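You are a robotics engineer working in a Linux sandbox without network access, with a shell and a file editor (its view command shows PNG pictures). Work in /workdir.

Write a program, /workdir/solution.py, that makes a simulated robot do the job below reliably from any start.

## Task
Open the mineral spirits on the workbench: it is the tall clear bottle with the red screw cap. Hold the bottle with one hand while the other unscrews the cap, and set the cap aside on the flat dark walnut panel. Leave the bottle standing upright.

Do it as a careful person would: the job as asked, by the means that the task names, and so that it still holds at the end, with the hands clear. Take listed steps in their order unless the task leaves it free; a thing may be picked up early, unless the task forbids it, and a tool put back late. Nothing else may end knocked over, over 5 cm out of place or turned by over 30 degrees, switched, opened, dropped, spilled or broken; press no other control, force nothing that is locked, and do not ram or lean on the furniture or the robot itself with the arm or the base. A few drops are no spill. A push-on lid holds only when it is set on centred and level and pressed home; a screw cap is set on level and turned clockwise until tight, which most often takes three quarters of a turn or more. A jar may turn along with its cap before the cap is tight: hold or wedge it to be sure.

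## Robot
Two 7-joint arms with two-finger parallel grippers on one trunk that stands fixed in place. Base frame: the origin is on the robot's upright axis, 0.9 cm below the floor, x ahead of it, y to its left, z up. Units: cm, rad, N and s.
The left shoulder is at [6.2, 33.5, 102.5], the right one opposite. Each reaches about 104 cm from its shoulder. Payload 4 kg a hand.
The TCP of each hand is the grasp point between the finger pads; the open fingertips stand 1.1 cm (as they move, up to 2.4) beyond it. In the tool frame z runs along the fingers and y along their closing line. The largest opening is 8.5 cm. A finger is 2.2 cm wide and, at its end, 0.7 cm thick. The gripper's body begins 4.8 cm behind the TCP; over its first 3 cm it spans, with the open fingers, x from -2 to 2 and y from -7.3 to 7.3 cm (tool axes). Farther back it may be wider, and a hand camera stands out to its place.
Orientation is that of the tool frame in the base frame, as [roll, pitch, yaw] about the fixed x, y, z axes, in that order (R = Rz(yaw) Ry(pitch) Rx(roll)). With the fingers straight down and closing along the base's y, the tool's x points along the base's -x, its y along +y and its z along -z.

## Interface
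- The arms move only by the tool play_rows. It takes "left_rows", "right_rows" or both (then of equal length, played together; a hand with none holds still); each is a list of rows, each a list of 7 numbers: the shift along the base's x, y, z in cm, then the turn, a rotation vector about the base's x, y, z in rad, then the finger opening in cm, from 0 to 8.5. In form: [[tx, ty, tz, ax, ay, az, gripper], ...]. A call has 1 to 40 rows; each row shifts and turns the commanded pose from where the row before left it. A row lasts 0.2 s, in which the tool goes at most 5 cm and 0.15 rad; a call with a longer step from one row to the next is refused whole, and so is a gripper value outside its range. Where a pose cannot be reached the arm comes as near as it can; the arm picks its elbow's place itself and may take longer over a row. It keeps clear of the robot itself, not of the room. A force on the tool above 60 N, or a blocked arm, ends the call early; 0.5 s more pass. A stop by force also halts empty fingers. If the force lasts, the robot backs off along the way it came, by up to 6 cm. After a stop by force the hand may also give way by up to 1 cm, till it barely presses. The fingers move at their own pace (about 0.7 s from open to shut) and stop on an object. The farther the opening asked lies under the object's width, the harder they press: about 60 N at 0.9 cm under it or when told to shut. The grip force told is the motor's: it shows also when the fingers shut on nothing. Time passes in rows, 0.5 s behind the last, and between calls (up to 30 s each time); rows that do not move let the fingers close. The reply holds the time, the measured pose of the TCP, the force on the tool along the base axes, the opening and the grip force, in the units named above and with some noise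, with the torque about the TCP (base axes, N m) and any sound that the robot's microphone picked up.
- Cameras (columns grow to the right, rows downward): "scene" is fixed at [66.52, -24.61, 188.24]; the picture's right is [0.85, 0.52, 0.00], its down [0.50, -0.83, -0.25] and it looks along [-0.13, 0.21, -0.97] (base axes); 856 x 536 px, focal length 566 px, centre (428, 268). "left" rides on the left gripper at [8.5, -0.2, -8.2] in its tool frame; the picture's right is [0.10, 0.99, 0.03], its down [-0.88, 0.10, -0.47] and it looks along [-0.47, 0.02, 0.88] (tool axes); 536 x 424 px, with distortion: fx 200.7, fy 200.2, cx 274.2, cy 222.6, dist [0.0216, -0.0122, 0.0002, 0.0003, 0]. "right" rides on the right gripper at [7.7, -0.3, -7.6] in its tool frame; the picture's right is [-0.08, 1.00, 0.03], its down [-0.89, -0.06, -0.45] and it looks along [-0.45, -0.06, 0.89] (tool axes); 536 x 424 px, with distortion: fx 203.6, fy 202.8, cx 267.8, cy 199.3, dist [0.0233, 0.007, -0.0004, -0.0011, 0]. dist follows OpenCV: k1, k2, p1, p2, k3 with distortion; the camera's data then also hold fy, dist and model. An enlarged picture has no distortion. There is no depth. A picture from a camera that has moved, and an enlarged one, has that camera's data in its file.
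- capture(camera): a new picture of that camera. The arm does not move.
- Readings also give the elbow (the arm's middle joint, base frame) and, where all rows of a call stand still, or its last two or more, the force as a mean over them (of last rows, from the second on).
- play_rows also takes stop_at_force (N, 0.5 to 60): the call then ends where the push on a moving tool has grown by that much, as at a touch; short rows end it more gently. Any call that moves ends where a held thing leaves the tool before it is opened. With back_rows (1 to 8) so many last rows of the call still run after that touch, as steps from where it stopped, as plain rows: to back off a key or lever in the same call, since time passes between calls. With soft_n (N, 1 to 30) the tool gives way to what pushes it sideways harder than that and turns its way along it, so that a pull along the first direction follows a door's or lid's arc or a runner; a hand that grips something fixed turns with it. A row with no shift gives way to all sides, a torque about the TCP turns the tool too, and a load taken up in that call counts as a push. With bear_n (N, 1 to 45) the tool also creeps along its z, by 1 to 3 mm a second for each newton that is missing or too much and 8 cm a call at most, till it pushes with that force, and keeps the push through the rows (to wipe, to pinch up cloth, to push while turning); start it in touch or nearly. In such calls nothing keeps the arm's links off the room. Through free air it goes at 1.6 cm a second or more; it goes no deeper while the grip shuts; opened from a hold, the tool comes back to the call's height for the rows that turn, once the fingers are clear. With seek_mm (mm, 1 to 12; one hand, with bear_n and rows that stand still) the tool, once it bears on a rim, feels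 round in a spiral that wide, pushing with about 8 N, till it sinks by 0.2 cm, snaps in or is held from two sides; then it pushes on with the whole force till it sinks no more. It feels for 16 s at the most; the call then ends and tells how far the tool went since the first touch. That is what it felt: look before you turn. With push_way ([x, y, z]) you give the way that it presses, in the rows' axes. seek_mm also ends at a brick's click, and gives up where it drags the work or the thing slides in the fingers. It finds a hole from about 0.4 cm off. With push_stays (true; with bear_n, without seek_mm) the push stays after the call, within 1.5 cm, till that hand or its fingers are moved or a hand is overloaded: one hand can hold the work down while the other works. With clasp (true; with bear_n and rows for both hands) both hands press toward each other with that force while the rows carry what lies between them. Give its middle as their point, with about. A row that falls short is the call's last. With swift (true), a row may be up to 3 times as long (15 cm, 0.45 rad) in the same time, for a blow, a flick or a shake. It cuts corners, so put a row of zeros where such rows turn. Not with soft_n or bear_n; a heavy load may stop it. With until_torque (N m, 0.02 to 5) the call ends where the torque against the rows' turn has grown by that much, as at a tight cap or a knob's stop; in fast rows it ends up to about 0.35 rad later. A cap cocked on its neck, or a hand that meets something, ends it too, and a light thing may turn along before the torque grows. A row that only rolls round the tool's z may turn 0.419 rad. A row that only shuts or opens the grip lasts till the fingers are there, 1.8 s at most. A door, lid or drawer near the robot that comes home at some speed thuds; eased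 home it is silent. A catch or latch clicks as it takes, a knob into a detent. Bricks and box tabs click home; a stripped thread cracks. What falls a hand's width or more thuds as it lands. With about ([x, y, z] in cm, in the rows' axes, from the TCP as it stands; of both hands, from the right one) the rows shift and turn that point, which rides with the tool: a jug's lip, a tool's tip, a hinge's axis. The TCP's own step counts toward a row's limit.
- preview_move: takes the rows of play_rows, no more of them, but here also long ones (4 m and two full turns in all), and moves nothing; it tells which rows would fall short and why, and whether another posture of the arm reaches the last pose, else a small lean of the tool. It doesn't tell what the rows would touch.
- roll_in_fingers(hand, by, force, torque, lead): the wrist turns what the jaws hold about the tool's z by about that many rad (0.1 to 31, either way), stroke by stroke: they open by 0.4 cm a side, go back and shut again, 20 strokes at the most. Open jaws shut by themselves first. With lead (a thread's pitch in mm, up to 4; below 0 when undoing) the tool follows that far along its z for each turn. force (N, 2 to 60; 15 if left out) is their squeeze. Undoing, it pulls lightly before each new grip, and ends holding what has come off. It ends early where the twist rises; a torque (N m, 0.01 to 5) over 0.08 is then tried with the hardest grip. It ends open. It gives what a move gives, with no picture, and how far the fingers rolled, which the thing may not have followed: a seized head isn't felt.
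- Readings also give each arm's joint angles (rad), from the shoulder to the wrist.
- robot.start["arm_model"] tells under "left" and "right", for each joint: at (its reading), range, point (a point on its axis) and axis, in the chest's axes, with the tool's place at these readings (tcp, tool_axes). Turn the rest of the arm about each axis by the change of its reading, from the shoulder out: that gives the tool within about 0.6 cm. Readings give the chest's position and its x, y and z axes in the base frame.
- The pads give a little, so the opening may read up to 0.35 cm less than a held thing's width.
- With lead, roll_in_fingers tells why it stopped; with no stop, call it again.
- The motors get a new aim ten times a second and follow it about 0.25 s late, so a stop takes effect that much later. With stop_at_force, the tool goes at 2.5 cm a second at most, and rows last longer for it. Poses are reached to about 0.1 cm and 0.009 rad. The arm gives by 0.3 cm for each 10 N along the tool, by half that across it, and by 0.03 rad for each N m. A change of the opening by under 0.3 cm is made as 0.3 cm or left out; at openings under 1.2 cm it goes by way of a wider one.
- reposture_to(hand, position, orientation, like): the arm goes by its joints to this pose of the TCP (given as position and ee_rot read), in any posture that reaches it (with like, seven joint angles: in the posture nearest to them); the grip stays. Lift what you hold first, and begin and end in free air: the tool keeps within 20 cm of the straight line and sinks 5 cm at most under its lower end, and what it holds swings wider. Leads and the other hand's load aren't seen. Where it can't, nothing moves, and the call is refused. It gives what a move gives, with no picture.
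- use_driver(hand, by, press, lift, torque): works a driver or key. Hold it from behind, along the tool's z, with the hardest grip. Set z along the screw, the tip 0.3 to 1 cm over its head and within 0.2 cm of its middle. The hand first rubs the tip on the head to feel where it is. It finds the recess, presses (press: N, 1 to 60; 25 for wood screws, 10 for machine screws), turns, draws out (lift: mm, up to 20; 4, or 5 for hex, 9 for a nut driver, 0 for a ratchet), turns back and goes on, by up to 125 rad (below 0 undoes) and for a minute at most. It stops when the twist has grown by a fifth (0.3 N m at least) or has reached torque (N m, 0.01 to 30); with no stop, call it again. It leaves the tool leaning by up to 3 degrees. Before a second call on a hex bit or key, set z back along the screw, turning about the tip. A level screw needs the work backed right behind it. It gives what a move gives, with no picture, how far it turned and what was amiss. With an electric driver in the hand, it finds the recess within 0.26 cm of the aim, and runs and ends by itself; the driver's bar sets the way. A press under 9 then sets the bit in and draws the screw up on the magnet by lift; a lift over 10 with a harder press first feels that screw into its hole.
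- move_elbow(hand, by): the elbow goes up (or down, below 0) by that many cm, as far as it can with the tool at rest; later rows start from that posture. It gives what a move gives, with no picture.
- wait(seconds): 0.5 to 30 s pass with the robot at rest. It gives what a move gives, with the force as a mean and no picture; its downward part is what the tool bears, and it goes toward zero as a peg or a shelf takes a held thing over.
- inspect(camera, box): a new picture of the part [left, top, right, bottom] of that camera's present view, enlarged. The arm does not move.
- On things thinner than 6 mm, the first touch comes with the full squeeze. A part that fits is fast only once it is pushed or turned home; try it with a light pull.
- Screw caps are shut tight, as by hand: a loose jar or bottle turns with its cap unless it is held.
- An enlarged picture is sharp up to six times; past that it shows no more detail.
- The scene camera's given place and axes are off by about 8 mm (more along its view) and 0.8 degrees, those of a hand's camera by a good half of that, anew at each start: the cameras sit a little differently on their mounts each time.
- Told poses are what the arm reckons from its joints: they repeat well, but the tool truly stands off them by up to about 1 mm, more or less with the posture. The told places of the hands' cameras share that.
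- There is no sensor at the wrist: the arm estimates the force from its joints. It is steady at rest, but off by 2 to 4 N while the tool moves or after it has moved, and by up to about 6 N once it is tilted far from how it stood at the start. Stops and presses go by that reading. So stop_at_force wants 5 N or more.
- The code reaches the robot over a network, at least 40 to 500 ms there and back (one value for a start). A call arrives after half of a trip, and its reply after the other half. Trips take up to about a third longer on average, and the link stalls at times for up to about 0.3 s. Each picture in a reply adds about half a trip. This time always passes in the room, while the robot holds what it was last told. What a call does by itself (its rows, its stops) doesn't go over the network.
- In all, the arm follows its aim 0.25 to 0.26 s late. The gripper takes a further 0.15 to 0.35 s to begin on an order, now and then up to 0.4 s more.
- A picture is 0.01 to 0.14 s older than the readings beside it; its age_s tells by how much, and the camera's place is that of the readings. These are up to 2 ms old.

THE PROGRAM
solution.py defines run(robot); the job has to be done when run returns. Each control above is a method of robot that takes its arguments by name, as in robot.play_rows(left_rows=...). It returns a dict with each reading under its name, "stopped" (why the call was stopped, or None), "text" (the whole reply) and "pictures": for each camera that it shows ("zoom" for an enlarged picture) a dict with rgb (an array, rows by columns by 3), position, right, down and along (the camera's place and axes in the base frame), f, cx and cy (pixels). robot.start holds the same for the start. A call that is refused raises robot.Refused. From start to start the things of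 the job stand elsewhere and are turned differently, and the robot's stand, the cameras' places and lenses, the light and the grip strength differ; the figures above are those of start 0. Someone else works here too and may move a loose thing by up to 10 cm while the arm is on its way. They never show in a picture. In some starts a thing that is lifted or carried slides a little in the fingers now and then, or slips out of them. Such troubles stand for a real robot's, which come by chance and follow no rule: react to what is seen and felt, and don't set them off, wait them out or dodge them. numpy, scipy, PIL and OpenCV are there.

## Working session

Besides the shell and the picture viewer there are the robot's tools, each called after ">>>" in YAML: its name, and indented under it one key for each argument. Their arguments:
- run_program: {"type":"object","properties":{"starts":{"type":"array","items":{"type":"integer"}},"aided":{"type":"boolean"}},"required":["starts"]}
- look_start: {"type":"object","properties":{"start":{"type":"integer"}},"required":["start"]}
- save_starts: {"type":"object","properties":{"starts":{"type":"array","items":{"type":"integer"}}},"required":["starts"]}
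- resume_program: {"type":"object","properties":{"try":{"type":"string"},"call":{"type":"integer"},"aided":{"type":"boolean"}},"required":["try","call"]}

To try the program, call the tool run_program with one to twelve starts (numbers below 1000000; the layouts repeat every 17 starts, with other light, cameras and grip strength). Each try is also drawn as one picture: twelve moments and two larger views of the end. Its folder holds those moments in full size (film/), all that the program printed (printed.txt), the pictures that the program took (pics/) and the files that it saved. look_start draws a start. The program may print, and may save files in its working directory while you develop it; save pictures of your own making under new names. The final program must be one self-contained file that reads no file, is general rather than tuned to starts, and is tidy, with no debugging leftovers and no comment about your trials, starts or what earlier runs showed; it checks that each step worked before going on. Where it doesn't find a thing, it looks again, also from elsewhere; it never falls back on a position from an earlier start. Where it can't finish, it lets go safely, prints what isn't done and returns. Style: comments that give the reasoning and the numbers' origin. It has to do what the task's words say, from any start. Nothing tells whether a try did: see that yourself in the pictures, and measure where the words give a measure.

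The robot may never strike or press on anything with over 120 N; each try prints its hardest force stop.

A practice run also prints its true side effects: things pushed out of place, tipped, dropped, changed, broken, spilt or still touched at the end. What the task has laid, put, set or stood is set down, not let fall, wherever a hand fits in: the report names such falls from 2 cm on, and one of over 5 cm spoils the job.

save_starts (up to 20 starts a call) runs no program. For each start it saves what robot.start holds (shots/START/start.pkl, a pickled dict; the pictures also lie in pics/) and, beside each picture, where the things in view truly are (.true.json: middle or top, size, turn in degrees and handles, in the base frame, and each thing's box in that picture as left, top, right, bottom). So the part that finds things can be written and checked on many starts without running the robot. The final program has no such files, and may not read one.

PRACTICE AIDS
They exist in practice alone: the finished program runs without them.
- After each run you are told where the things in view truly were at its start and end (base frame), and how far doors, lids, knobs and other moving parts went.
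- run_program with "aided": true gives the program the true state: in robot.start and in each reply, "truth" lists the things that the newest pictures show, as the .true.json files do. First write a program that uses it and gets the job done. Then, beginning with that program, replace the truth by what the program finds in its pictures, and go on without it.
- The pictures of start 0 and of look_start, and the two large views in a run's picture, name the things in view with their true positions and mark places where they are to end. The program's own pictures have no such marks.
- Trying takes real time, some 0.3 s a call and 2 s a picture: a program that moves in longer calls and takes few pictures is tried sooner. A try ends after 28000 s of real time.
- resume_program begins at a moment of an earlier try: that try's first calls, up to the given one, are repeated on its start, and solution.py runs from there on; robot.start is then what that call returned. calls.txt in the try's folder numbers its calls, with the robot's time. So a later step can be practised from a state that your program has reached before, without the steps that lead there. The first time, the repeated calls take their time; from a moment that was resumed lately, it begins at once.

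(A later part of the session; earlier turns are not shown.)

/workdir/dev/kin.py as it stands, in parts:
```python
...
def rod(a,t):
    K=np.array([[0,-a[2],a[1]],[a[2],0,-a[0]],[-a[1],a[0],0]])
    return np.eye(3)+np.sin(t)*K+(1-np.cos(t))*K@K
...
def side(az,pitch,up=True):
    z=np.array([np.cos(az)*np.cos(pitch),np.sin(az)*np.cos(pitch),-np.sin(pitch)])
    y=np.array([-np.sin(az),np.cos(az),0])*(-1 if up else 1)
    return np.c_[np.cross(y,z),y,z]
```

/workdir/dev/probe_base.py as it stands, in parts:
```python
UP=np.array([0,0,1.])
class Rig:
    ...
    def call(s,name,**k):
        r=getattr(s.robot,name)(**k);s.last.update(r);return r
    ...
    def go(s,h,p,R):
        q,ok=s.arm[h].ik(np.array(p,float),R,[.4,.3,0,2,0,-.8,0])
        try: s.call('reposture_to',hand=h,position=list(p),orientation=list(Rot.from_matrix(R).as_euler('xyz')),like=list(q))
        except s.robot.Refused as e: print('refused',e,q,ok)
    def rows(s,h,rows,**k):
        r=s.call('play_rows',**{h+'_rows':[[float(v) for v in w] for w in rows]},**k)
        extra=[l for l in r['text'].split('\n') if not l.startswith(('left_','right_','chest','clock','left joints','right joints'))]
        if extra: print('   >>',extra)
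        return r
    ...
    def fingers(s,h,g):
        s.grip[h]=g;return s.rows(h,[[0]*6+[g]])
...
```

```bash
cd /workdir; sed -n 1,12p runs/007_start1/calls.txt; (cat dev/kin.py dev/probe_base.py; cat <<'E'
def run(robot):
    print(robot.start.keys())
    def f(o):
        r=robot.play_rows(right_rows=[[0]*6+[o]]);print(o,r['right_opening'],r['right_finger_force'],r['clock'],r['stopped'],[l for l in r['text'].split('\n') if 'heard' in l])
        if o<8.5:
            r=robot.wait(seconds=2);print('  ',r['right_opening'],r['right_finger_force'],[l for l in r['text'].split('\n') if 'heard' in l])
    for o in (7.3,7.1,6.9,6.7):
        f(o);f(8.5)
E
) > solution.py
```

```text
1 2.8 s play_rows
2 12.2 s reposture_to
3 20.6 s reposture_to
4 25.8 s reposture_to
5 27.9 s play_rows
6 29.0 s play_rows
7 30.9 s play_rows
8 32.4 s play_rows
9 34.1 s wait
10 35.5 s play_rows
11 37.2 s wait
12 38.6 s play_rows
```

>>> resume_program:
  try: "007_start1"
  call: 7

```text
start 1: the program ran to its end; ended at 54 s after 12 calls; force stops 0; side effects: the hand isn't clear of white spirit; picture: runs/008_start1/film.png
truly, at the start (base frame, cm): mineral spirits middle [67.7, -2.1, 106.6], turned 0.0 degrees; walnut back panel middle [70.0, -31.7, 94.7], turned 56.0 degrees; vice screw bar middle [50.6, 28.5, 98.6], turned to 0.0 degrees (shut 0.0, open 200.0); vice jaw middle [58.5, 28.0, 101.2], slid to 0.0 (shut 0.0, open 8.5); lid middle [67.7, -2.1, 118.8], turned 0.0 degrees
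truly, at the end (base frame, cm): mineral spirits middle [68.0, -1.9, 106.6], turned 3.0 degrees; walnut back panel middle [70.0, -31.7, 94.7], turned 56.0 degrees; lid middle [68.0, -1.9, 118.8], turned 3.0 degrees; brush cup middle [74.0, 11.5, 98.9], turned -9.0 degrees; water spray bottle middle [89.0, 10.7, 105.6], turned -46.0 degrees; glue bottle middle [91.5, -9.7, 103.7], turned -139.0 degrees; water spray bottle trigger middle [86.7, 13.1, 112.9], turned to -0.0 degrees (shut 0.0, open 20.0); left workbench drawer middle [76.7, -11.2, 80.7], slid to 0.0 (shut 0.0, open 39.9); vice jaw middle [58.5, 28.0, 101.2], slid to 0.0 (shut 0.0, open 8.5); vice screw bar middle [50.6, 28.5, 98.6], turned to 0.0 degrees (shut 0.0, open 200.0); dowel pin middle [93.9, -30.1, 94.2], turned 99.0 degrees; dowel pin middle [91.5, -34.7, 94.2], turned 93.0 degrees
truly, parts that move: vice screw bar turns from 0 (shut) to 200 (open) degrees: 0 at the start, 0 to 0 on the way, 0 at the end; vice jaw slides from 0 (shut) to 85 (open) mm: 0 at the start, 0 to 0 on the way, 0 at the end; left workbench drawer slides from 0 (shut) to 399 (open) mm: 0 at the start, 0 to 0 on the way, 0 at the end; water spray bottle trigger turns from 0 (shut) to 20 (open) degrees: -0 at the start, -0 to -0 on the way, -0 at the end
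dict_keys(['stopped', 'text', 'clock', 'left_position', 'left_ee_rot', 'left_ft_force', 'left_torque', 'left_opening', 'left_finger_force', 'left_joint angles', 'left_elbow', 'right_position', 'right_ee_rot', 'right_ft_force', 'right_torque', 'right_opening', 'right_finger_force', 'right_joint angles', 'right_elbow', "right joints allow a turn about the tool's z of", 'chest position', 'chest axes', 'pictures', 'arm_model'])
7.3 7.44 6.4 32.3 None []
   7.44 6.8 []
8.5 8.52 0.0 36.1 None []
7.1 7.28 10.1 37.6 None []
   7.28 10.2 []
8.5 8.52 0.1 41.7 None []
6.9 7.12 14.1 43.3 None []
   7.08 17.4 []
8.5 8.52 0.1 47.5 None []
6.7 6.92 24.9 49.5 None []
   6.92 23.7 []
8.5 8.52 0.1 53.7 None []
```

```bash
cd /workdir; sed -i 's/for o in (7.3,7.1,6.9,6.7)/for o in (6.55,6.4,6.25)/' solution.py
```

```text
(no output)
```

>>> resume_program:
  try: "007_start1"
  call: 7

```text
start 1: the program ran to its end; ended at 49 s after 9 calls; force stops 0; side effects: the hand isn't clear of white spirit; picture: runs/009_start1/film.png
truly, at the start (base frame, cm): mineral spirits middle [67.7, -2.1, 106.6], turned 0.0 degrees; walnut back panel middle [70.0, -31.7, 94.7], turned 56.0 degrees; vice screw bar middle [50.6, 28.5, 98.6], turned to 0.0 degrees (shut 0.0, open 200.0); vice jaw middle [58.5, 28.0, 101.2], slid to 0.0 (shut 0.0, open 8.5); lid middle [67.7, -2.1, 118.8], turned 0.0 degrees
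truly, at the end (base frame, cm): mineral spirits middle [68.1, -1.8, 106.6], turned 3.0 degrees; walnut back panel middle [70.0, -31.7, 94.7], turned 56.0 degrees; lid middle [68.1, -1.8, 118.8], turned 3.0 degrees; brush cup middle [74.0, 11.5, 98.9], turned -9.0 degrees; water spray bottle middle [89.0, 10.7, 105.6], turned -46.0 degrees; glue bottle middle [91.5, -9.7, 103.7], turned -139.0 degrees; water spray bottle trigger middle [86.7, 13.1, 112.9], turned to -0.0 degrees (shut 0.0, open 20.0); vice jaw middle [58.5, 28.0, 101.2], slid to 0.0 (shut 0.0, open 8.5); vice screw bar middle [50.6, 28.5, 98.6], turned to 0.0 degrees (shut 0.0, open 200.0); dowel pin middle [93.9, -30.1, 94.2], turned 99.0 degrees; dowel pin middle [91.5, -34.7, 94.2], turned 93.0 degrees; dowel tin middle [102.6, -25.0, 96.2], turned -57.0 degrees
truly, parts that move: vice screw bar turns from 0 (shut) to 200 (open) degrees: 0 at the start, 0 to 0 on the way, 0 at the end; vice jaw slides from 0 (shut) to 85 (open) mm: 0 at the start, 0 to 0 on the way, 0 at the end; water spray bottle trigger turns from 0 (shut) to 20 (open) degrees: -0 at the start, -0 to -0 on the way, -0 at the end
dict_keys(['stopped', 'text', 'clock', 'left_position', 'left_ee_rot', 'left_ft_force', 'left_torque', 'left_opening', 'left_finger_force', 'left_joint angles', 'left_elbow', 'right_position', 'right_ee_rot', 'right_ft_force', 'right_torque', 'right_opening', 'right_finger_force', 'right_joint angles', 'right_elbow', "right joints allow a turn about the tool's z of", 'chest position', 'chest axes', 'pictures', 'arm_model'])
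6.55 6.88 33.9 32.5 None []
   6.88 34.0 []
8.5 8.52 0.0 36.5 None []
6.4 6.8 39.9 38.6 None []
   6.8 40.3 []
8.5 8.52 0.1 42.6 None []
6.25 6.76 42.9 45.0 None []
   6.76 43.7 []
8.5 8.52 0.0 49.2 None []
```

```bash
cd /workdir; sed -i 's/for o in (6.55,6.4,6.25)/for o in (6.1,5.9,5.7,0)/' solution.py
```

```text
(no output)
```

>>> resume_program:
  try: "007_start1"
  call: 7

```text
start 1: the program ran to its end; ended at 55 s after 12 calls; force stops 0; side effects: the hand isn't clear of white spirit; picture: runs/010_start1/film.png
truly, at the start (base frame, cm): mineral spirits middle [67.7, -2.1, 106.6], turned 0.0 degrees; walnut back panel middle [70.0, -31.7, 94.7], turned 56.0 degrees; vice screw bar middle [50.6, 28.5, 98.6], turned to 0.0 degrees (shut 0.0, open 200.0); vice jaw middle [58.5, 28.0, 101.2], slid to 0.0 (shut 0.0, open 8.5); lid middle [67.7, -2.1, 118.8], turned 0.0 degrees
truly, at the end (base frame, cm): mineral spirits middle [68.3, -1.6, 106.6], turned 4.0 degrees; walnut back panel middle [70.0, -31.7, 94.7], turned 56.0 degrees; lid middle [68.3, -1.6, 118.8], turned 4.0 degrees; brush cup middle [74.0, 11.5, 98.9], turned -9.0 degrees; water spray bottle middle [89.0, 10.7, 105.6], turned -46.0 degrees; glue bottle middle [91.5, -9.7, 103.7], turned -139.0 degrees; water spray bottle trigger middle [86.7, 13.1, 112.9], turned to -0.0 degrees (shut 0.0, open 20.0); vice jaw middle [58.5, 28.0, 101.2], slid to 0.0 (shut 0.0, open 8.5); vice screw bar middle [50.6, 28.5, 98.6], turned to 0.0 degrees (shut 0.0, open 200.0); dowel pin middle [93.9, -30.1, 94.2], turned 99.0 degrees; dowel pin middle [91.5, -34.7, 94.2], turned 93.0 degrees; dowel tin middle [102.6, -25.0, 96.2], turned -57.0 degrees
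truly, parts that move: vice screw bar turns from 0 (shut) to 200 (open) degrees: 0 at the start, 0 to 0 on the way, 0 at the end; vice jaw slides from 0 (shut) to 85 (open) mm: 0 at the start, 0 to 0 on the way, 0 at the end; water spray bottle trigger turns from 0 (shut) to 20 (open) degrees: -0 at the start, -0 to -0 on the way, -0 at the end
dict_keys(['stopped', 'text', 'clock', 'left_position', 'left_ee_rot', 'left_ft_force', 'left_torque', 'left_opening', 'left_finger_force', 'left_joint angles', 'left_elbow', 'right_position', 'right_ee_rot', 'right_ft_force', 'right_torque', 'right_opening', 'right_finger_force', 'right_joint angles', 'right_elbow', "right joints allow a turn about the tool's z of", 'chest position', 'chest axes', 'pictures', 'arm_model'])
6.1 6.72 67.8 33.1 None []
   6.72 67.8 []
8.5 8.52 0.0 37.1 None []
5.9 6.68 71.2 39.1 None []
   6.68 71.0 []
8.5 8.52 0.1 43.2 None []
5.7 6.64 66.3 44.9 None []
   6.64 66.8 []
8.5 8.48 0.1 49.0 None []
0 6.6 70.3 51.0 None []
   6.6 70.0 []
8.5 8.52 0.0 55.0 None []
```

```bash
cd /workdir; cat > dev/p_turn.py <<'E'
def run(robot):
    np.set_printoptions(precision=2,suppress=True)
    g=Rig(robot);xy=np.array([67.8,-2.0]);top=120.0
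    def lg(t):
        r=g.last;T={x['name']:x for x in r['truth']}
        print(t,r['clock'],r['left_position'],'F',r['left_ft_force'],'Tz',r['left_torque'][2],'o',r['left_opening'],r['left_finger_force'],'|',r['right_ft_force'],r['right_torque'][2],r['right_opening'],r['right_finger_force'],*[(T[n]['centre'],T[n]['yaw'],T[n]['tilt']) for n in ('lid','mineral spirits')])
    g.fingers('right',HOLD)
    pitch=.7;cap=np.r_[xy,top-1.0];R=side(-1,pitch);p=cap-R[:,2]*1.3+UP*.6
    g.go('left',p+UP*6,R);g.grip['left']=5.5
    g.rows('left',[[0,0,-1.5,0,0,0,5.5]]*4);lg('at');off=cap-p
    for k in range(STROKES):
        g.fingers('left',CAP);lg('shut')
        for n in ((1,1,1,1,6) if k==0 else (10,)):
            g.rows('left',[[0,0,.4*.1/6.28,0,0,.1,CAP]]*n,about=list(off));off=rod(UP,.1*n)@off;lg('turn')
        g.rows('left',[[0,0,.2,0,0,0,CAP]]*2);lg('pull')
        g.rows('left',[[0,0,-.2,0,0,0,CAP]]*2)
        g.fingers('left',5.5);lg('open')
        g.rows('left',[[0,0,0,0,0,-.1,5.5]]*10,about=list(off));off=rod(UP,-1.)@off
E
(cat dev/kin.py dev/probe_base.py dev/p_turn.py; echo "HOLD=6.8;CAP=0;STROKES=6") > solution.py
```

```text
(no output)
```

>>> resume_program:
  try: "007_start1"
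  call: 7
  aided: true

```text
start 1: the program ran to its end; ended at 109 s after 43 calls; force stops 0; side effects: white spirit is still touched; picture: runs/011_start1/film.png
truly, at the start (base frame, cm): mineral spirits middle [67.7, -2.1, 106.6], turned 0.0 degrees; walnut back panel middle [70.0, -31.7, 94.7], turned 56.0 degrees; vice screw bar middle [50.6, 28.5, 98.6], turned to 0.0 degrees (shut 0.0, open 200.0); vice jaw middle [58.5, 28.0, 101.2], slid to 0.0 (shut 0.0, open 8.5); lid middle [67.7, -2.1, 118.8], turned 0.0 degrees
truly, at the end (base frame, cm): mineral spirits middle [67.8, -2.0, 106.6], turned 2.0 degrees; walnut back panel middle [70.0, -31.7, 94.7], turned 56.0 degrees; lid middle [67.8, -2.0, 119.1], turned -20.0 degrees; brush cup middle [74.0, 11.5, 98.9], turned -9.0 degrees; water spray bottle middle [89.0, 10.7, 105.6], turned -46.0 degrees; glue bottle middle [91.5, -9.7, 103.7], turned -139.0 degrees; water spray bottle trigger middle [86.7, 13.1, 112.9], turned to -0.0 degrees (shut 0.0, open 20.0); vice jaw middle [58.5, 28.0, 101.2], slid to 0.0 (shut 0.0, open 8.5); vice screw bar middle [50.6, 28.5, 98.6], turned to 0.0 degrees (shut 0.0, open 200.0); dowel pin middle [93.9, -30.1, 94.2], turned 99.0 degrees; dowel pin middle [91.5, -34.7, 94.2], turned 93.0 degrees; dowel tin middle [102.6, -25.0, 96.2], turned -57.0 degrees
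truly, parts that move: vice screw bar turns from 0 (shut) to 200 (open) degrees: 0 at the start, 0 to 0 on the way, 0 at the end; vice jaw slides from 0 (shut) to 85 (open) mm: 0 at the start, 0 to 0 on the way, 0 at the end; water spray bottle trigger turns from 0 (shut) to 20 (open) degrees: -0 at the start, -0 to -0 on the way, -0 at the end
-0.4, 1.6, -0.2] Tz -0.17 o 3.68 76.8 | [3.8, 0.4, 4.6] 0.32 7.04 19.1 ([67.8, -2.0, 119.0], 173.0, 0) ([67.9, -2.0, 106.6], 1.0, 0)
pull 70.3 [66.86, -1.99, 120.77] F [-1.1, 1.6, -6.2] Tz -0.16 o 3.68 75.4 | [3.4, 0.2, 4.3] 0.29 7.04 18.7 ([67.9, -2.0, 119.0], 173.0, 0) ([67.9, -2.0, 106.6], 1.0, 0)
open 73.0 [66.76, -2.01, 120.75] F [-0.8, -0.7, -1.2] Tz -0.03 o 5.52 0.1 | [3.7, 0.8, 3.8] 0.22 7.04 19.1 ([67.9, -2.0, 119.0], 174.0, 0) ([67.9, -2.0, 106.6], 1.0, 0)
shut 77.9 [67.29, -1.1, 120.8] F [1.1, 1.4, 0.9] Tz -0.28 o 3.64 73.1 | [4.1, 1.1, 3.5] 0.3 7.04 18.9 ([67.8, -2.0, 119.0], 174.0, 0) ([67.9, -2.0, 106.6], 1.0, 0)
turn 80.6 [66.83, -1.97, 120.88] F [-0.7, 2.5, -1.0] Tz -0.27 o 3.64 73.4 | [4.4, -1.5, 4.3] 0.75 7.04 18.4 ([67.9, -2.0, 119.1], -129.0, 0) ([67.9, -2.0, 106.6], 1.0, 0)
pull 81.7 [66.85, -2.0, 120.89] F [-2.4, 3.0, -7.3] Tz -0.27 o 3.64 73.0 | [4.4, -1.6, 5.4] 0.77 7.04 19.1 ([67.9, -2.0, 119.1], -129.0, 0) ([67.9, -2.0, 106.6], 1.0, 0)
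open 84.2 [66.78, -2.07, 120.93] F [-1.0, 0.7, -0.9] Tz -0.3 o 5.52 0.0 | [4.5, -1.3, 5.0] 0.77 7.04 18.9 ([67.9, -2.0, 119.1], -129.0, 0) ([67.9, -2.0, 106.6], 1.0, 0)
shut 88.7 [67.31, -1.11, 120.88] F [1.7, 1.3, -1.2] Tz -0.35 o 3.68 75.4 | [3.8, -1.6, 5.1] 0.75 7.04 19.0 ([67.8, -2.0, 119.1], -130.0, 0) ([67.8, -2.0, 106.6], 2.0, 0)
turn 91.4 [66.79, -2.01, 120.98] F [0.3, 1.9, -1.0] Tz -0.16 o 3.68 75.4 | [4.1, -0.8, 5.2] 0.73 7.04 18.5 ([67.8, -2.0, 119.1], -73.0, 0) ([67.8, -2.0, 106.6], 2.0, 0)
pull 92.5 [66.77, -2.02, 121.39] F [-0.9, 0.6, -3.3] Tz -0.27 o 3.68 75.8 | [4.8, -0.7, 5.5] 0.78 7.04 18.2 ([67.8, -2.0, 119.6], -73.0, 0) ([67.9, -2.0, 106.6], 2.0, 0)
open 94.9 [66.79, -2.02, 120.94] F [-1.3, -0.5, -0.2] Tz -0.01 o 5.52 0.1 | [5.0, -0.7, 5.4] 0.79 7.04 18.9 ([67.8, -2.0, 119.1], -72.0, 0) ([67.9, -2.0, 106.6], 2.0, 0)
shut 99.3 [67.2, -1.15, 120.99] F [2.1, 0.6, 1.3] Tz -0.28 o 3.68 76.0 | [4.7, 0.5, 3.4] 0.67 7.04 18.6 ([67.7, -2.0, 119.1], -73.0, 0) ([67.8, -2.0, 106.6], 2.0, 0)
turn 102.0 [66.84, -2.01, 121.07] F [-0.3, 2.0, -2.2] Tz -0.21 o 3.68 76.2 | [4.8, 0.2, 3.9] 0.49 7.04 18.0 ([67.8, -2.0, 119.2], -20.0, 0) ([67.8, -2.0, 106.6], 2.0, 0)
pull 103.1 [66.77, -2.03, 121.46] F [-0.3, 1.8, -2.7] Tz -0.26 o 3.68 76.0 | [5.5, 0.8, 4.8] 0.52 7.04 18.8 ([67.7, -2.0, 119.6], -20.0, 0) ([67.9, -2.0, 106.6], 2.0, 0)
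open 105.7 [66.79, -2.04, 121.09] F [-0.9, 0.9, -2.2] Tz -0.25 o 5.52 0.1 | [2.6, -1.0, 5.7] 0.55 7.04 18.6 ([67.8, -2.0, 119.1], -20.0, 0) ([67.8, -2.0, 106.6], 2.0, 0)
```

```bash
cd /workdir; cat runs/011_start1/printed.txt | tr -s ' ' | tr -d "',()" | head -14
```

```text
at 39.5 [67.25 -1.18 120.46] F [0.0 0.1 -1.1] Tz -0.3 o 5.52 0.1 | [5.1 1.5 6.3] 0.6 7.04 19.7 [67.9 -2.0 118.8] 1.0 0 [67.9 -2.0 106.6] 1.0 0
shut 41.5 [67.28 -1.14 120.43] F [1.0 2.5 -0.6] Tz -0.3 o 3.68 73.3 | [4.3 2.1 5.3] 0.43 7.04 20.1 [67.8 -2.0 118.8] 1.0 0 [67.8 -2.0 106.6] 1.0 0
turn 42.5 [67.18 -1.18 120.43] F [2.4 1.2 -0.3] Tz -0.24 o 3.68 72.9 | [4.7 1.6 5.7] 0.49 7.04 19.9 [67.8 -2.0 118.8] 7.0 0 [67.8 -2.0 106.6] 1.0 0
turn 43.4 [67.12 -1.26 120.44] F [0.6 0.7 -1.4] Tz -0.14 o 3.68 73.5 | [3.9 1.8 4.3] 0.45 7.04 20.2 [67.8 -2.0 118.8] 12.0 0 [67.8 -2.0 106.6] 1.0 0
turn 44.3 [67.06 -1.34 120.48] F [-0.6 1.0 -0.8] Tz -0.1 o 3.68 73.5 | [4.4 2.2 4.8] 0.44 7.04 20.1 [67.9 -2.0 118.8] 18.0 0 [67.9 -2.0 106.6] 1.0 0
turn 45.2 [66.98 -1.4 120.49] F [1.5 0.2 -1.4] Tz -0.13 o 3.68 73.4 | [3.9 0.9 4.7] 0.44 7.04 19.9 [67.8 -2.0 118.8] 24.0 0 [67.8 -2.0 106.6] 1.0 0
turn 47.1 [66.81 -1.95 120.54] F [-0.8 0.4 -1.8] Tz -0.14 o 3.68 73.4 | [5.3 2.3 5.8] 0.39 7.04 19.2 [67.9 -2.0 118.9] 58.0 0 [67.9 -2.0 106.6] 1.0 0
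pull 48.2 [66.91 -1.96 120.56] F [-0.3 1.4 -9.9] Tz -0.14 o 3.64 73.1 | [5.5 1.5 6.2] 0.44 7.04 19.6 [67.9 -2.0 118.9] 58.0 0 [67.9 -2.0 106.6] 1.0 0
open 50.6 [66.8 -2.03 120.55] F [-0.4 0.0 -0.9] Tz -0.11 o 5.52 0.1 | [5.1 0.7 6.2] 0.48 7.04 19.4 [67.9 -1.9 118.9] 58.0 0 [67.9 -2.0 106.6] 1.0 0
shut 55.4 [67.35 -1.1 120.56] F [0.6 2.7 -1.4] Tz -0.21 o 3.68 73.2 | [4.5 -1.2 4.7] 0.55 7.04 19.7 [67.9 -2.0 118.9] 58.0 0 [67.9 -2.0 106.6] 1.0 0
turn 58.0 [66.83 -2.02 120.65] F [-0.5 1.7 -1.3] Tz -0.16 o 3.68 74.1 | [2.6 1.1 5.3] 0.18 7.04 19.0 [67.9 -2.0 118.9] 115.0 0 [67.9 -2.0 106.6] 1.0 0
pull 59.2 [66.86 -2.02 120.65] F [-0.6 2.2 -8.5] Tz -0.28 o 3.68 73.8 | [2.4 1.1 5.7] 0.17 7.04 19.7 [67.9 -2.0 118.9] 116.0 0 [67.9 -2.0 106.6] 1.0 0
open 61.8 [66.77 -1.99 120.64] F [-0.7 0.2 -2.3] Tz -0.13 o 5.56 0.0 | [2.5 1.4 5.6] 0.21 7.04 19.1 [67.9 -1.9 118.9] 116.0 0 [67.9 -2.0 106.6] 1.0 0
shut 66.5 [67.31 -1.09 120.68] F [1.7 0.6 1.7] Tz -0.24 o 3.68 75.8 | [2.5 0.8 6.0] 0.2 7.04 18.7 [67.8 -2.0 118.9] 116.0 0 [67.9 -2.0 106.6] 1.0 0
```

```bash
cd /workdir; (cat dev/kin.py dev/probe_base.py dev/p_turn.py; cat <<'E'
    for o in (6.7,6.6,6.5,6.4,6.3,6.2,6.1,0):
        g.fingers('right',7.4);g.fingers('right',o);r=g.call('wait',seconds=3);print(o,r['right_opening'],r['right_finger_force'],[l for l in r['text'].split('\n') if 'heard' in l])
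HOLD=6.8;CAP=0;STROKES=1
E
) > solution.py
```

```text
(no output)
```

>>> resume_program:
  try: "007_start1"
  call: 7
  aided: true

```text
start 1: the program ran to its end; ended at 108 s after 37 calls; force stops 0; side effects: white spirit broken; white spirit is still touched; white spirit/cap is still touched; picture: runs/012_start1/film.png
truly, at the start (base frame, cm): mineral spirits middle [67.7, -2.1, 106.6], turned 0.0 degrees; walnut back panel middle [70.0, -31.7, 94.7], turned 56.0 degrees; vice screw bar middle [50.6, 28.5, 98.6], turned to 0.0 degrees (shut 0.0, open 200.0); vice jaw middle [58.5, 28.0, 101.2], slid to 0.0 (shut 0.0, open 8.5); lid middle [67.7, -2.1, 118.8], turned 0.0 degrees
truly, at the end (base frame, cm): mineral spirits middle [68.4, -1.3, 106.6], turned 6.0 degrees; walnut back panel middle [70.0, -31.7, 94.7], turned 56.0 degrees; lid middle [68.4, -1.2, 118.9], turned 60.0 degrees; brush cup middle [74.0, 11.5, 98.9], turned -9.0 degrees; water spray bottle middle [89.0, 10.7, 105.6], turned -46.0 degrees; glue bottle middle [91.5, -9.7, 103.7], turned -139.0 degrees; water spray bottle trigger middle [86.7, 13.1, 112.9], turned to -0.0 degrees (shut 0.0, open 20.0); vice jaw middle [58.5, 28.0, 101.2], slid to 0.0 (shut 0.0, open 8.5); vice screw bar middle [50.6, 28.5, 98.6], turned to 0.0 degrees (shut 0.0, open 200.0); dowel pin middle [93.9, -30.1, 94.2], turned 99.0 degrees; dowel pin middle [91.5, -34.7, 94.2], turned 93.0 degrees; dowel tin middle [102.6, -25.0, 96.2], turned -57.0 degrees
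truly, parts that move: vice screw bar turns from 0 (shut) to 200 (open) degrees: 0 at the start, 0 to 0 on the way, 0 at the end; vice jaw slides from 0 (shut) to 85 (open) mm: 0 at the start, 0 to 0 on the way, 0 at the end; water spray bottle trigger turns from 0 (shut) to 20 (open) degrees: -0 at the start, -0 to -0 on the way, -0 at the end
at 39.5 [67.3, -1.12, 120.39] F [0.0, 0.0, -0.6] Tz -0.28 o 5.52 0.1 | [5.6, 1.8, 5.7] 0.64 7.04 20.0 ([67.9, -2.0, 118.8], 1.0, 0) ([67.9, -2.0, 106.6], 1.0, 0)
shut 41.5 [67.29, -1.14, 120.43] F [1.8, 1.7, -0.6] Tz -0.29 o 3.64 73.6 | [4.3, 2.0, 5.5] 0.49 7.04 19.8 ([67.8, -2.0, 118.8], 1.0, 0) ([67.8, -2.0, 106.6], 1.0, 0)
turn 42.4 [67.15, -1.19, 120.44] F [3.1, 1.4, -0.1] Tz -0.32 o 3.64 73.3 | [4.8, 1.8, 6.5] 0.61 7.04 19.8 ([67.8, -2.0, 118.8], 7.0, 0) ([67.8, -2.0, 106.6], 1.0, 0)
turn 43.4 [67.15, -1.28, 120.46] F [0.6, 0.9, -1.2] Tz -0.15 o 3.64 73.2 | [4.7, 2.0, 5.6] 0.51 7.04 19.6 ([67.8, -2.0, 118.8], 12.0, 0) ([67.8, -2.0, 106.6], 1.0, 0)
turn 44.2 [67.07, -1.34, 120.44] F [-0.3, 0.3, -1.2] Tz -0.01 o 3.64 73.3 | [5.6, 1.7, 4.9] 0.68 7.04 20.2 ([67.8, -2.0, 118.8], 18.0, 0) ([67.8, -2.0, 106.6], 1.0, 0)
turn 45.2 [67.01, -1.42, 120.45] F [1.5, 0.0, -1.1] Tz -0.12 o 3.64 73.0 | [5.5, -0.4, 3.9] 0.82 7.04 19.2 ([67.8, -2.0, 118.8], 24.0, 0) ([67.8, -2.0, 106.6], 1.0, 0)
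turn 47.1 [66.88, -1.94, 120.52] F [-0.7, 0.3, -1.8] Tz -0.12 o 3.64 72.8 | [4.6, 1.1, 5.6] 0.56 7.04 19.2 ([67.9, -2.0, 118.9], 58.0, 0) ([67.9, -2.0, 106.6], 1.0, 0)
pull 48.2 [66.91, -1.93, 120.53] F [0.7, 0.8, -10.3] Tz -0.08 o 3.64 72.9 | [4.3, 0.3, 5.9] 0.58 7.04 19.2 ([67.9, -2.0, 118.9], 58.0, 0) ([67.9, -2.0, 106.6], 1.0, 0)
open 52.1 [66.84, -2.02, 120.5] F [-1.1, 0.1, -0.1] Tz -0.08 o 5.52 0.0 | [4.8, 0.9, 4.8] 0.53 7.04 18.9 ([67.9, -2.0, 118.9], 58.0, 0) ([67.9, -2.0, 106.6], 1.0, 0)
   >> ['heard: crack', 'stopped in row 1 (right hand): the held thing left the tool; the commanded pose is now the measured one']
6.7 6.8 2.6 []
6.6 6.68 4.4 []
6.5 6.52 7.4 []
6.4 6.52 7.4 []
6.3 6.44 8.7 []
6.2 6.36 10.4 []
6.1 6.24 15.6 []
   >> ['stopped in row 1 (right hand): the held thing left the tool; the commanded pose is now the measured one']
0 3.44 67.8 []
```

```bash
cd /workdir; (cat dev/kin.py dev/probe_base.py dev/p_turn.py; cat <<'E'
    for o in (7.0,6.9,6.85,6.8,6.75,6.7,6.65,6.6):
        g.fingers('right',7.5);g.fingers('right',o);r=g.call('wait',seconds=3);print(o,r['right_opening'],r['right_finger_force'],[l for l in r['text'].split('\n') if 'heard' in l])
HOLD=7.1;CAP=0;STROKES=1
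E
) > solution.py
```

```text
(no output)
```

>>> resume_program:
  try: "007_start1"
  call: 7
  aided: true

```text
start 1: the program ran to its end; ended at 106 s after 37 calls; force stops 0; side effects: white spirit broken; white spirit is still touched; picture: runs/013_start1/film.png
truly, at the start (base frame, cm): mineral spirits middle [67.7, -2.1, 106.6], turned 0.0 degrees; walnut back panel middle [70.0, -31.7, 94.7], turned 56.0 degrees; vice screw bar middle [50.6, 28.5, 98.6], turned to 0.0 degrees (shut 0.0, open 200.0); vice jaw middle [58.5, 28.0, 101.2], slid to 0.0 (shut 0.0, open 8.5); lid middle [67.7, -2.1, 118.8], turned 0.0 degrees
truly, at the end (base frame, cm): mineral spirits middle [68.2, -1.7, 106.6], turned 6.0 degrees; walnut back panel middle [70.0, -31.7, 94.7], turned 56.0 degrees; lid middle [68.2, -1.7, 118.9], turned 63.0 degrees; brush cup middle [74.0, 11.5, 98.9], turned -9.0 degrees; water spray bottle middle [89.0, 10.7, 105.6], turned -46.0 degrees; glue bottle middle [91.5, -9.7, 103.7], turned -139.0 degrees; water spray bottle trigger middle [86.7, 13.1, 112.9], turned to -0.0 degrees (shut 0.0, open 20.0); vice jaw middle [58.5, 28.0, 101.2], slid to 0.0 (shut 0.0, open 8.5); vice screw bar middle [50.6, 28.5, 98.6], turned to 0.0 degrees (shut 0.0, open 200.0); dowel pin middle [93.9, -30.1, 94.2], turned 99.0 degrees; dowel pin middle [91.5, -34.7, 94.2], turned 93.0 degrees; dowel tin middle [102.6, -25.0, 96.2], turned -57.0 degrees
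truly, parts that move: vice screw bar turns from 0 (shut) to 200 (open) degrees: 0 at the start, 0 to 0 on the way, 0 at the end; vice jaw slides from 0 (shut) to 85 (open) mm: 0 at the start, 0 to 0 on the way, 0 at the end; water spray bottle trigger turns from 0 (shut) to 20 (open) degrees: -0 at the start, -0 to -0 on the way, -0 at the end
at 38.8 [67.24, -1.18, 120.4] F [1.2, -0.4, -1.4] Tz -0.33 o 5.52 0.1 | [4.3, 1.8, 3.5] 0.45 7.28 10.8 ([67.8, -2.0, 118.8], 1.0, 0) ([67.8, -2.1, 106.6], 1.0, 0)
shut 40.8 [67.24, -1.14, 120.4] F [0.7, -0.4, -1.0] Tz -0.3 o 3.64 73.5 | [4.4, 2.6, 3.7] 0.42 7.28 10.4 ([67.8, -2.1, 118.8], 1.0, 0) ([67.8, -2.1, 106.6], 1.0, 0)
turn 41.7 [67.15, -1.18, 120.42] F [1.9, 0.1, -0.5] Tz -0.37 o 3.64 73.2 | [4.6, 2.4, 3.1] 0.47 7.28 10.7 ([67.8, -2.0, 118.8], 6.0, 0) ([67.8, -2.0, 106.6], 1.0, 0)
turn 42.6 [67.13, -1.26, 120.42] F [-0.4, 1.5, -1.0] Tz -0.18 o 3.64 72.9 | [6.2, 2.2, 3.8] 0.64 7.28 10.6 ([67.9, -2.0, 118.8], 12.0, 0) ([67.8, -2.1, 106.6], 1.0, 0)
turn 43.5 [67.01, -1.35, 120.42] F [0.5, 1.0, -2.1] Tz -0.15 o 3.64 73.2 | [5.1, 2.3, 3.0] 0.47 7.28 10.2 ([67.8, -2.1, 118.8], 18.0, 0) ([67.8, -2.1, 106.6], 1.0, 0)
turn 44.4 [66.96, -1.4, 120.45] F [-0.9, 1.3, -1.3] Tz -0.2 o 3.64 72.8 | [5.2, 1.9, 3.9] 0.52 7.28 10.5 ([67.8, -2.0, 118.8], 24.0, 0) ([67.8, -2.0, 106.6], 1.0, 0)
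turn 46.4 [66.79, -1.96, 120.51] F [-0.5, 0.8, -1.5] Tz -0.19 o 3.64 72.7 | [4.7, 1.5, 1.4] 0.38 7.28 11.0 ([67.8, -2.0, 118.9], 58.0, 0) ([67.8, -2.0, 106.6], 1.0, 0)
pull 47.5 [66.85, -1.93, 120.56] F [-1.3, 0.7, -8.4] Tz -0.08 o 3.64 73.1 | [4.8, 0.5, 3.1] 0.5 7.28 11.0 ([67.9, -1.9, 118.9], 58.0, 0) ([67.9, -2.0, 106.7], 1.0, 0)
open 49.9 [66.82, -2.01, 120.61] F [-0.3, -0.5, -2.1] Tz -0.07 o 5.52 0.1 | [4.5, 1.4, 2.3] 0.49 7.28 10.7 ([67.8, -2.0, 118.9], 58.0, 0) ([67.8, -2.0, 106.6], 1.0, 0)
   >> ['stopped in row 1 (right hand): the held thing left the tool; the commanded pose is now the measured one']
7.0 6.96 7.3 []
   >> ['heard: crack', 'stopped in row 1 (right hand): the held thing left the tool; the commanded pose is now the measured one']
6.9 7.0 1.5 []
6.85 6.84 4.1 []
6.8 6.76 5.7 []
6.75 6.84 4.6 []
6.7 6.6 8.2 []
6.65 6.68 6.3 []
6.6 6.68 6.6 []
```

```bash
cd /workdir; (cat dev/kin.py dev/probe_base.py dev/p_turn.py; echo "HOLD=6.62;CAP=0;STROKES=2") > solution.py
```

```text
(no output)
```

>>> resume_program:
  try: "007_start1"
  call: 7
  aided: true

```text
start 1: the program ran to its end; ended at 65 s after 19 calls; force stops 0; side effects: white spirit is still touched; picture: runs/014_start1/film.png
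truly, at the start (base frame, cm): mineral spirits middle [67.7, -2.1, 106.6], turned 0.0 degrees; walnut back panel middle [70.0, -31.7, 94.7], turned 56.0 degrees; vice screw bar middle [50.6, 28.5, 98.6], turned to 0.0 degrees (shut 0.0, open 200.0); vice jaw middle [58.5, 28.0, 101.2], slid to 0.0 (shut 0.0, open 8.5); lid middle [67.7, -2.1, 118.8], turned 0.0 degrees
truly, at the end (base frame, cm): mineral spirits middle [67.9, -2.0, 106.6], turned 1.0 degrees; walnut back panel middle [70.0, -31.7, 94.7], turned 56.0 degrees; lid middle [67.9, -1.9, 118.9], turned 115.0 degrees; brush cup middle [74.0, 11.5, 98.9], turned -9.0 degrees; water spray bottle middle [89.0, 10.7, 105.6], turned -46.0 degrees; glue bottle middle [91.5, -9.7, 103.7], turned -139.0 degrees; water spray bottle trigger middle [86.7, 13.1, 112.9], turned to -0.0 degrees (shut 0.0, open 20.0); vice jaw middle [58.5, 28.0, 101.2], slid to 0.0 (shut 0.0, open 8.5); vice screw bar middle [50.6, 28.5, 98.6], turned to 0.0 degrees (shut 0.0, open 200.0); dowel pin middle [93.9, -30.1, 94.2], turned 99.0 degrees; dowel pin middle [91.5, -34.7, 94.2], turned 93.0 degrees; dowel tin middle [102.6, -25.0, 96.2], turned -57.0 degrees
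truly, parts that move: vice screw bar turns from 0 (shut) to 200 (open) degrees: 0 at the start, 0 to 0 on the way, 0 at the end; vice jaw slides from 0 (shut) to 85 (open) mm: 0 at the start, 0 to 0 on the way, 0 at the end; water spray bottle trigger turns from 0 (shut) to 20 (open) degrees: -0 at the start, -0 to -0 on the way, -0 at the end
at 39.5 [67.23, -1.15, 120.38] F [0.1, -0.2, -0.6] Tz -0.27 o 5.52 0.1 | [4.3, 0.5, 4.7] 0.61 6.92 27.0 ([67.9, -1.9, 118.8], 1.0, 0) ([67.9, -1.9, 106.6], 1.0, 0)
shut 41.5 [67.26, -1.11, 120.45] F [1.6, 1.6, -0.8] Tz -0.24 o 3.68 73.5 | [3.0, 0.7, 5.1] 0.47 6.92 27.2 ([67.8, -2.0, 118.8], 1.0, 0) ([67.8, -2.0, 106.6], 1.0, 0)
turn 42.4 [67.19, -1.17, 120.45] F [2.9, 1.5, 0.1] Tz -0.21 o 3.68 73.2 | [4.9, 0.2, 5.1] 0.74 6.92 27.3 ([67.8, -2.0, 118.8], 7.0, 0) ([67.8, -2.0, 106.6], 1.0, 0)
turn 43.4 [67.15, -1.21, 120.46] F [1.2, 1.1, -1.4] Tz -0.1 o 3.68 72.9 | [2.3, 1.3, 3.7] 0.3 6.92 27.3 ([67.9, -1.9, 118.8], 12.0, 0) ([67.9, -2.0, 106.6], 1.0, 0)
turn 44.2 [67.06, -1.31, 120.46] F [0.3, 0.8, -0.9] Tz 0.01 o 3.68 73.2 | [3.5, 0.8, 4.1] 0.5 6.92 27.6 ([67.8, -2.0, 118.8], 18.0, 0) ([67.8, -2.0, 106.6], 1.0, 0)
turn 45.2 [66.98, -1.35, 120.46] F [2.3, 0.4, -1.4] Tz -0.1 o 3.68 72.9 | [3.1, -1.7, 3.7] 0.7 6.84 21.9 ([67.8, -2.0, 118.8], 24.0, 0) ([67.8, -2.0, 106.6], 1.0, 0)
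turn 47.1 [66.85, -1.94, 120.54] F [0.5, 1.7, -1.3] Tz -0.14 o 3.68 72.6 | [1.2, -1.0, 5.4] 0.41 6.84 21.2 ([67.8, -2.0, 118.9], 58.0, 0) ([67.9, -2.0, 106.6], 1.0, 0)
pull 48.2 [66.9, -1.96, 120.52] F [0.3, 2.4, -9.0] Tz -0.14 o 3.68 73.1 | [1.3, -1.1, 5.8] 0.42 6.84 21.3 ([67.9, -2.0, 118.9], 58.0, 0) ([67.9, -2.0, 106.6], 1.0, 0)
open 50.6 [66.75, -2.02, 120.56] F [-0.6, 0.7, -0.8] Tz -0.16 o 5.52 0.2 | [2.3, 0.7, 6.2] 0.28 6.84 21.2 ([67.9, -2.0, 118.9], 58.0, 0) ([67.9, -2.0, 106.6], 1.0, 0)
shut 55.7 [67.25, -1.1, 120.59] F [2.4, 1.0, 1.4] Tz -0.33 o 3.68 73.3 | [2.1, -0.2, 5.6] 0.37 6.84 21.2 ([67.9, -2.0, 118.9], 58.0, 0) ([67.9, -2.1, 106.6], 1.0, 0)
turn 58.5 [66.84, -2.0, 120.7] F [0.5, 1.1, -0.9] Tz -0.26 o 3.68 73.0 | [2.8, 0.3, 5.4] 0.18 6.84 20.8 ([67.9, -2.0, 118.9], 115.0, 0) ([67.9, -2.0, 106.6], 1.0, 0)
pull 59.5 [66.89, -1.99, 120.69] F [-0.8, 1.7, -7.2] Tz -0.29 o 3.68 73.7 | [2.9, 0.2, 5.6] 0.19 6.84 21.6 ([68.0, -2.0, 118.9], 115.0, 0) ([67.9, -2.0, 106.6], 1.0, 0)
open 62.4 [66.8, -2.02, 120.64] F [-0.3, 1.3, -3.4] Tz -0.27 o 5.56 0.1 | [3.2, 0.8, 5.0] 0.18 6.84 20.9 ([67.9, -1.9, 118.9], 115.0, 0) ([67.9, -2.0, 106.6], 1.0, 0)
```

```bash
cd /workdir; mkdir -p src; cat > src/a_base.py <<'E'
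import itertools

import cv2
import numpy as np
from scipy import ndimage
from scipy.optimize import least_squares
from scipy.spatial import cKDTree
from scipy.spatial.transform import Rotation

UP = np.array([0.0, 0.0, 1.0])
HANDS = ("left", "right")
SIDE = {"left": 1.0, "right": -1.0}
WIDE = 8.5          # the gripper's largest opening


class Failed(Exception):
    """A step did not work, and trying it again will not help."""


class Moved(Exception):
    """A thing is not where it was last seen: look again and plan anew."""


# ------------------------------------------------------------------ geometry

def unit(v):
    return v / np.linalg.norm(v, axis=-1, keepdims=True)


def turned(rotvec):
    return cv2.Rodrigues(np.asarray(rotvec, float))[0]


def turn_between(start, goal):
    return Rotation.from_matrix(goal @ start.T).as_rotvec()


def heading(azimuth):
    return np.array([np.cos(azimuth), np.sin(azimuth), 0.0])


def hand_axes(azimuth, pitch, roll=0.0):
    """Tool axes: fingers toward `azimuth` and `pitch` below level, camera on top."""
    z = heading(azimuth) * np.cos(pitch) - UP * np.sin(pitch)
    y = heading(azimuth - np.pi / 2)
    return np.c_[np.cross(y, z), y, z] @ turned(UP * roll)


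class Arm:
    """Kinematics of one arm, from the model in robot.start."""

    # Elbow up and all rolling joints mid-range: the camera is then on top.
    EASY = np.array([0.4, 0.3, 0.0, 1.7, 0.0, 0.0, 0.0])

    def __init__(self, start, hand):
        model = start["arm_model"][hand]
        axes, origin = np.array(start["chest axes"]), np.array(start["chest position"])
        self.at, self.range = np.array(model["at"]), np.array(model["range"])
        self.points = np.array(model["point"]) @ axes + origin
        self.axes = unit(np.array(model["axis"]) @ axes)
        self.tcp = np.array(model["tcp"]) @ axes + origin
        self.tool = (np.array(model["tool_axes"]) @ axes).T
        shoulder, elbow, wrist = self.points[[1, 3, 5]]
        self.shoulder = np.r_[self.points[0, :2], shoulder[2]]
        self.length = np.linalg.norm(elbow - shoulder) + np.linalg.norm(wrist - elbow)
        self.hand_length = np.linalg.norm(self.tcp - wrist)

    def forward(self, joints):
        rot, shift, points, axes = np.eye(3), np.zeros(3), [], []
        for point, axis, angle in zip(self.points, self.axes, joints - self.at):
            points.append(rot @ point + shift)
            axes.append(rot @ axis)
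            step = turned(axes[-1] * angle)
            rot, shift = step @ rot, step @ (shift - points[-1]) + points[-1]
        return rot @ self.tcp + shift, rot @ self.tool, np.array(points), np.array(axes)

    def posture(self, place, rot):
        """Joint angles near EASY for this pose, by damped least squares."""
        joints = self.EASY.copy()
        for _ in range(60):
            tcp, tool, points, axes = self.forward(joints)
            miss = np.r_[(place - tcp) / self.hand_length, turn_between(tool, rot)]
            if np.linalg.norm(miss) < 1e-3:
                break
            jac = np.c_[np.cross(axes, tcp - points) / self.hand_length, axes].T
            step = jac.T @ np.linalg.solve(jac @ jac.T + 0.003 * np.eye(6), miss)
            joints = np.clip(joints + step * min(1.0, 0.3 / np.abs(step).max()), *self.range.T)
        return joints

    def azimuth_to(self, place):
        return np.arctan2(place[1] - self.shoulder[1], place[0] - self.shoulder[0])

    def reaches(self, place, rot):
        """Whether the elbow stays off both its ends (fully bent, the wrist is 24 cm out)."""
        span = np.linalg.norm(place - rot[:, 2] * self.hand_length - self.shoulder)
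        return 28.0 < span < self.length - 0.8


E
cat > src/d_rig.py <<'E'
# -------------------------------------------------------------------- motion

class Rig:
    """Absolute moves on top of the robot's relative rows, and its cameras."""

    def __init__(self, robot):
        self.robot = robot
        self.readings = dict(robot.start)
        self.arm = {hand: Arm(robot.start, hand) for hand in HANDS}
        # Rows add to the commanded pose, not to the measured one, so it is tracked here.
        self.aim = {hand: self.pose(hand) for hand in HANDS}
        self.asked = {hand: WIDE for hand in HANDS}
        # Error of each hand camera on its bracket (shift and turn, in its own axes).
        self.mount = {camera: np.zeros(6) for camera in HANDS + ("scene",)}

    def pose(self, hand):
        return (np.array(self.readings[hand + "_position"]),
                Rotation.from_euler("xyz", self.readings[hand + "_ee_rot"]).as_matrix())

    def opening(self, hand):
        return self.readings[hand + "_opening"]

    def squeeze(self, hand):
        return self.readings[hand + "_finger_force"]

    def follow(self, hand, poses, **options):
        """One row for each pose. Returns why the robot stopped early, or None."""
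        for first in range(0, len(poses), 40):
            rows = []
            for place, rot in poses[first:first + 40]:
                before = self.aim[hand]
                rows.append(np.r_[place - before[0], turn_between(before[1], rot),
                                  self.asked[hand]].tolist())
                self.aim[hand] = (place, rot)
            reply = self.robot.play_rows(**{hand + "_rows": rows}, **options)
            self.readings.update(reply)
            if reply["stopped"] or "out of reach" in reply["text"]:
                self.aim[hand] = self.pose(hand)
                return reply["stopped"] or "out of reach"
        return None

    def line(self, hand, place, rot=None, step=3.0):
        """Poses on the straight way there, in steps well inside a row's 5 cm and 0.15 rad."""
        start, start_rot = self.aim[hand]
        turn = np.zeros(3) if rot is None else turn_between(start_rot, rot)
        count = int(max(np.linalg.norm(place - start) / step, np.linalg.norm(turn) / 0.11)) + 1
        return [(start + (place - start) * k / count, turned(turn * k / count) @ start_rot)
                for k in range(1, count + 1)]

    def move(self, hand, place, rot=None, step=3.0):
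        """A move through free air, which has to arrive."""
        why = self.follow(hand, self.line(hand, place, rot, step))
        if why:
            raise Failed(f"the {hand} hand did not get there: {why}")

    def fingers(self, hand, opening):
        self.asked[hand] = float(np.clip(opening, 0.0, WIDE))
        return self.follow(hand, [self.aim[hand]])

    def reposture(self, hand, place, rot):
        """Goes by the joints into the easy posture. Returns whether the robot found a way."""
        try:
            reply = self.robot.reposture_to(
                hand=hand, position=place.tolist(),
                orientation=Rotation.from_matrix(rot).as_euler("xyz").tolist(),
                like=self.arm[hand].posture(place, rot).tolist())
        except self.robot.Refused:
            return False
        self.readings.update(reply)
        self.aim[hand] = self.pose(hand)
        return not reply["stopped"]


E
(cat src/a_base.py src/d_rig.py; cat <<'E'
import json
def run(robot):
    g=Rig(robot);T={}
    print('q0',robot.start['left_joint angles'][0],robot.start['right_joint angles'][0])
    for h in HANDS:
        p=g.aim[h][0]
        if p[2]<127: print(g.follow(h,g.line(h,np.r_[p[:2],127.])),end=' ')
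    for h in HANDS:
        print(g.reposture(h,np.array([50,24*SIDE[h],136.]),hand_axes(-.35*SIDE[h],.7)),np.round(g.readings[h+'_joint angles'],1),end=' ')
    for c in ('scene','left','right'):
        r=robot.capture(camera=c);T.update({x['name']:x for x in r['truth']})
    b=T['mineral spirits'];cap=np.r_[b['centre'][:2],b['foot_top_z'][1]]
    h='left';az=g.arm[h].azimuth_to(cap)
    for da,ro in ((-.35,.9),(-.35,-.9),(.35,-.9),(.35,.9),(0,0)):
        for pitch in np.arange(.6,0,-.05):
            R=hand_axes(az+da,pitch,ro);p=cap-R[:,2]*10
            if g.arm[h].reaches(p,R): break
        w=g.follow(h,g.line(h,p,R))
        if w: print(w)
        r=robot.capture(camera=h);c=r['pictures'][h];T.update({x['name']:x for x in r['truth']})
        d=cap-c['position'];z=d@c['along'];u=c['cx']+c['f']*(d@c['right'])/z;v=c['cy']+c['f']*(d@c['down'])/z
        robot.inspect(camera=h,box=[int(u-57),int(v-45),int(u+57),int(v+45)])
    json.dump(T,open('truth.json','w'))
E
) > solution.py
```

```text
(no output)
```

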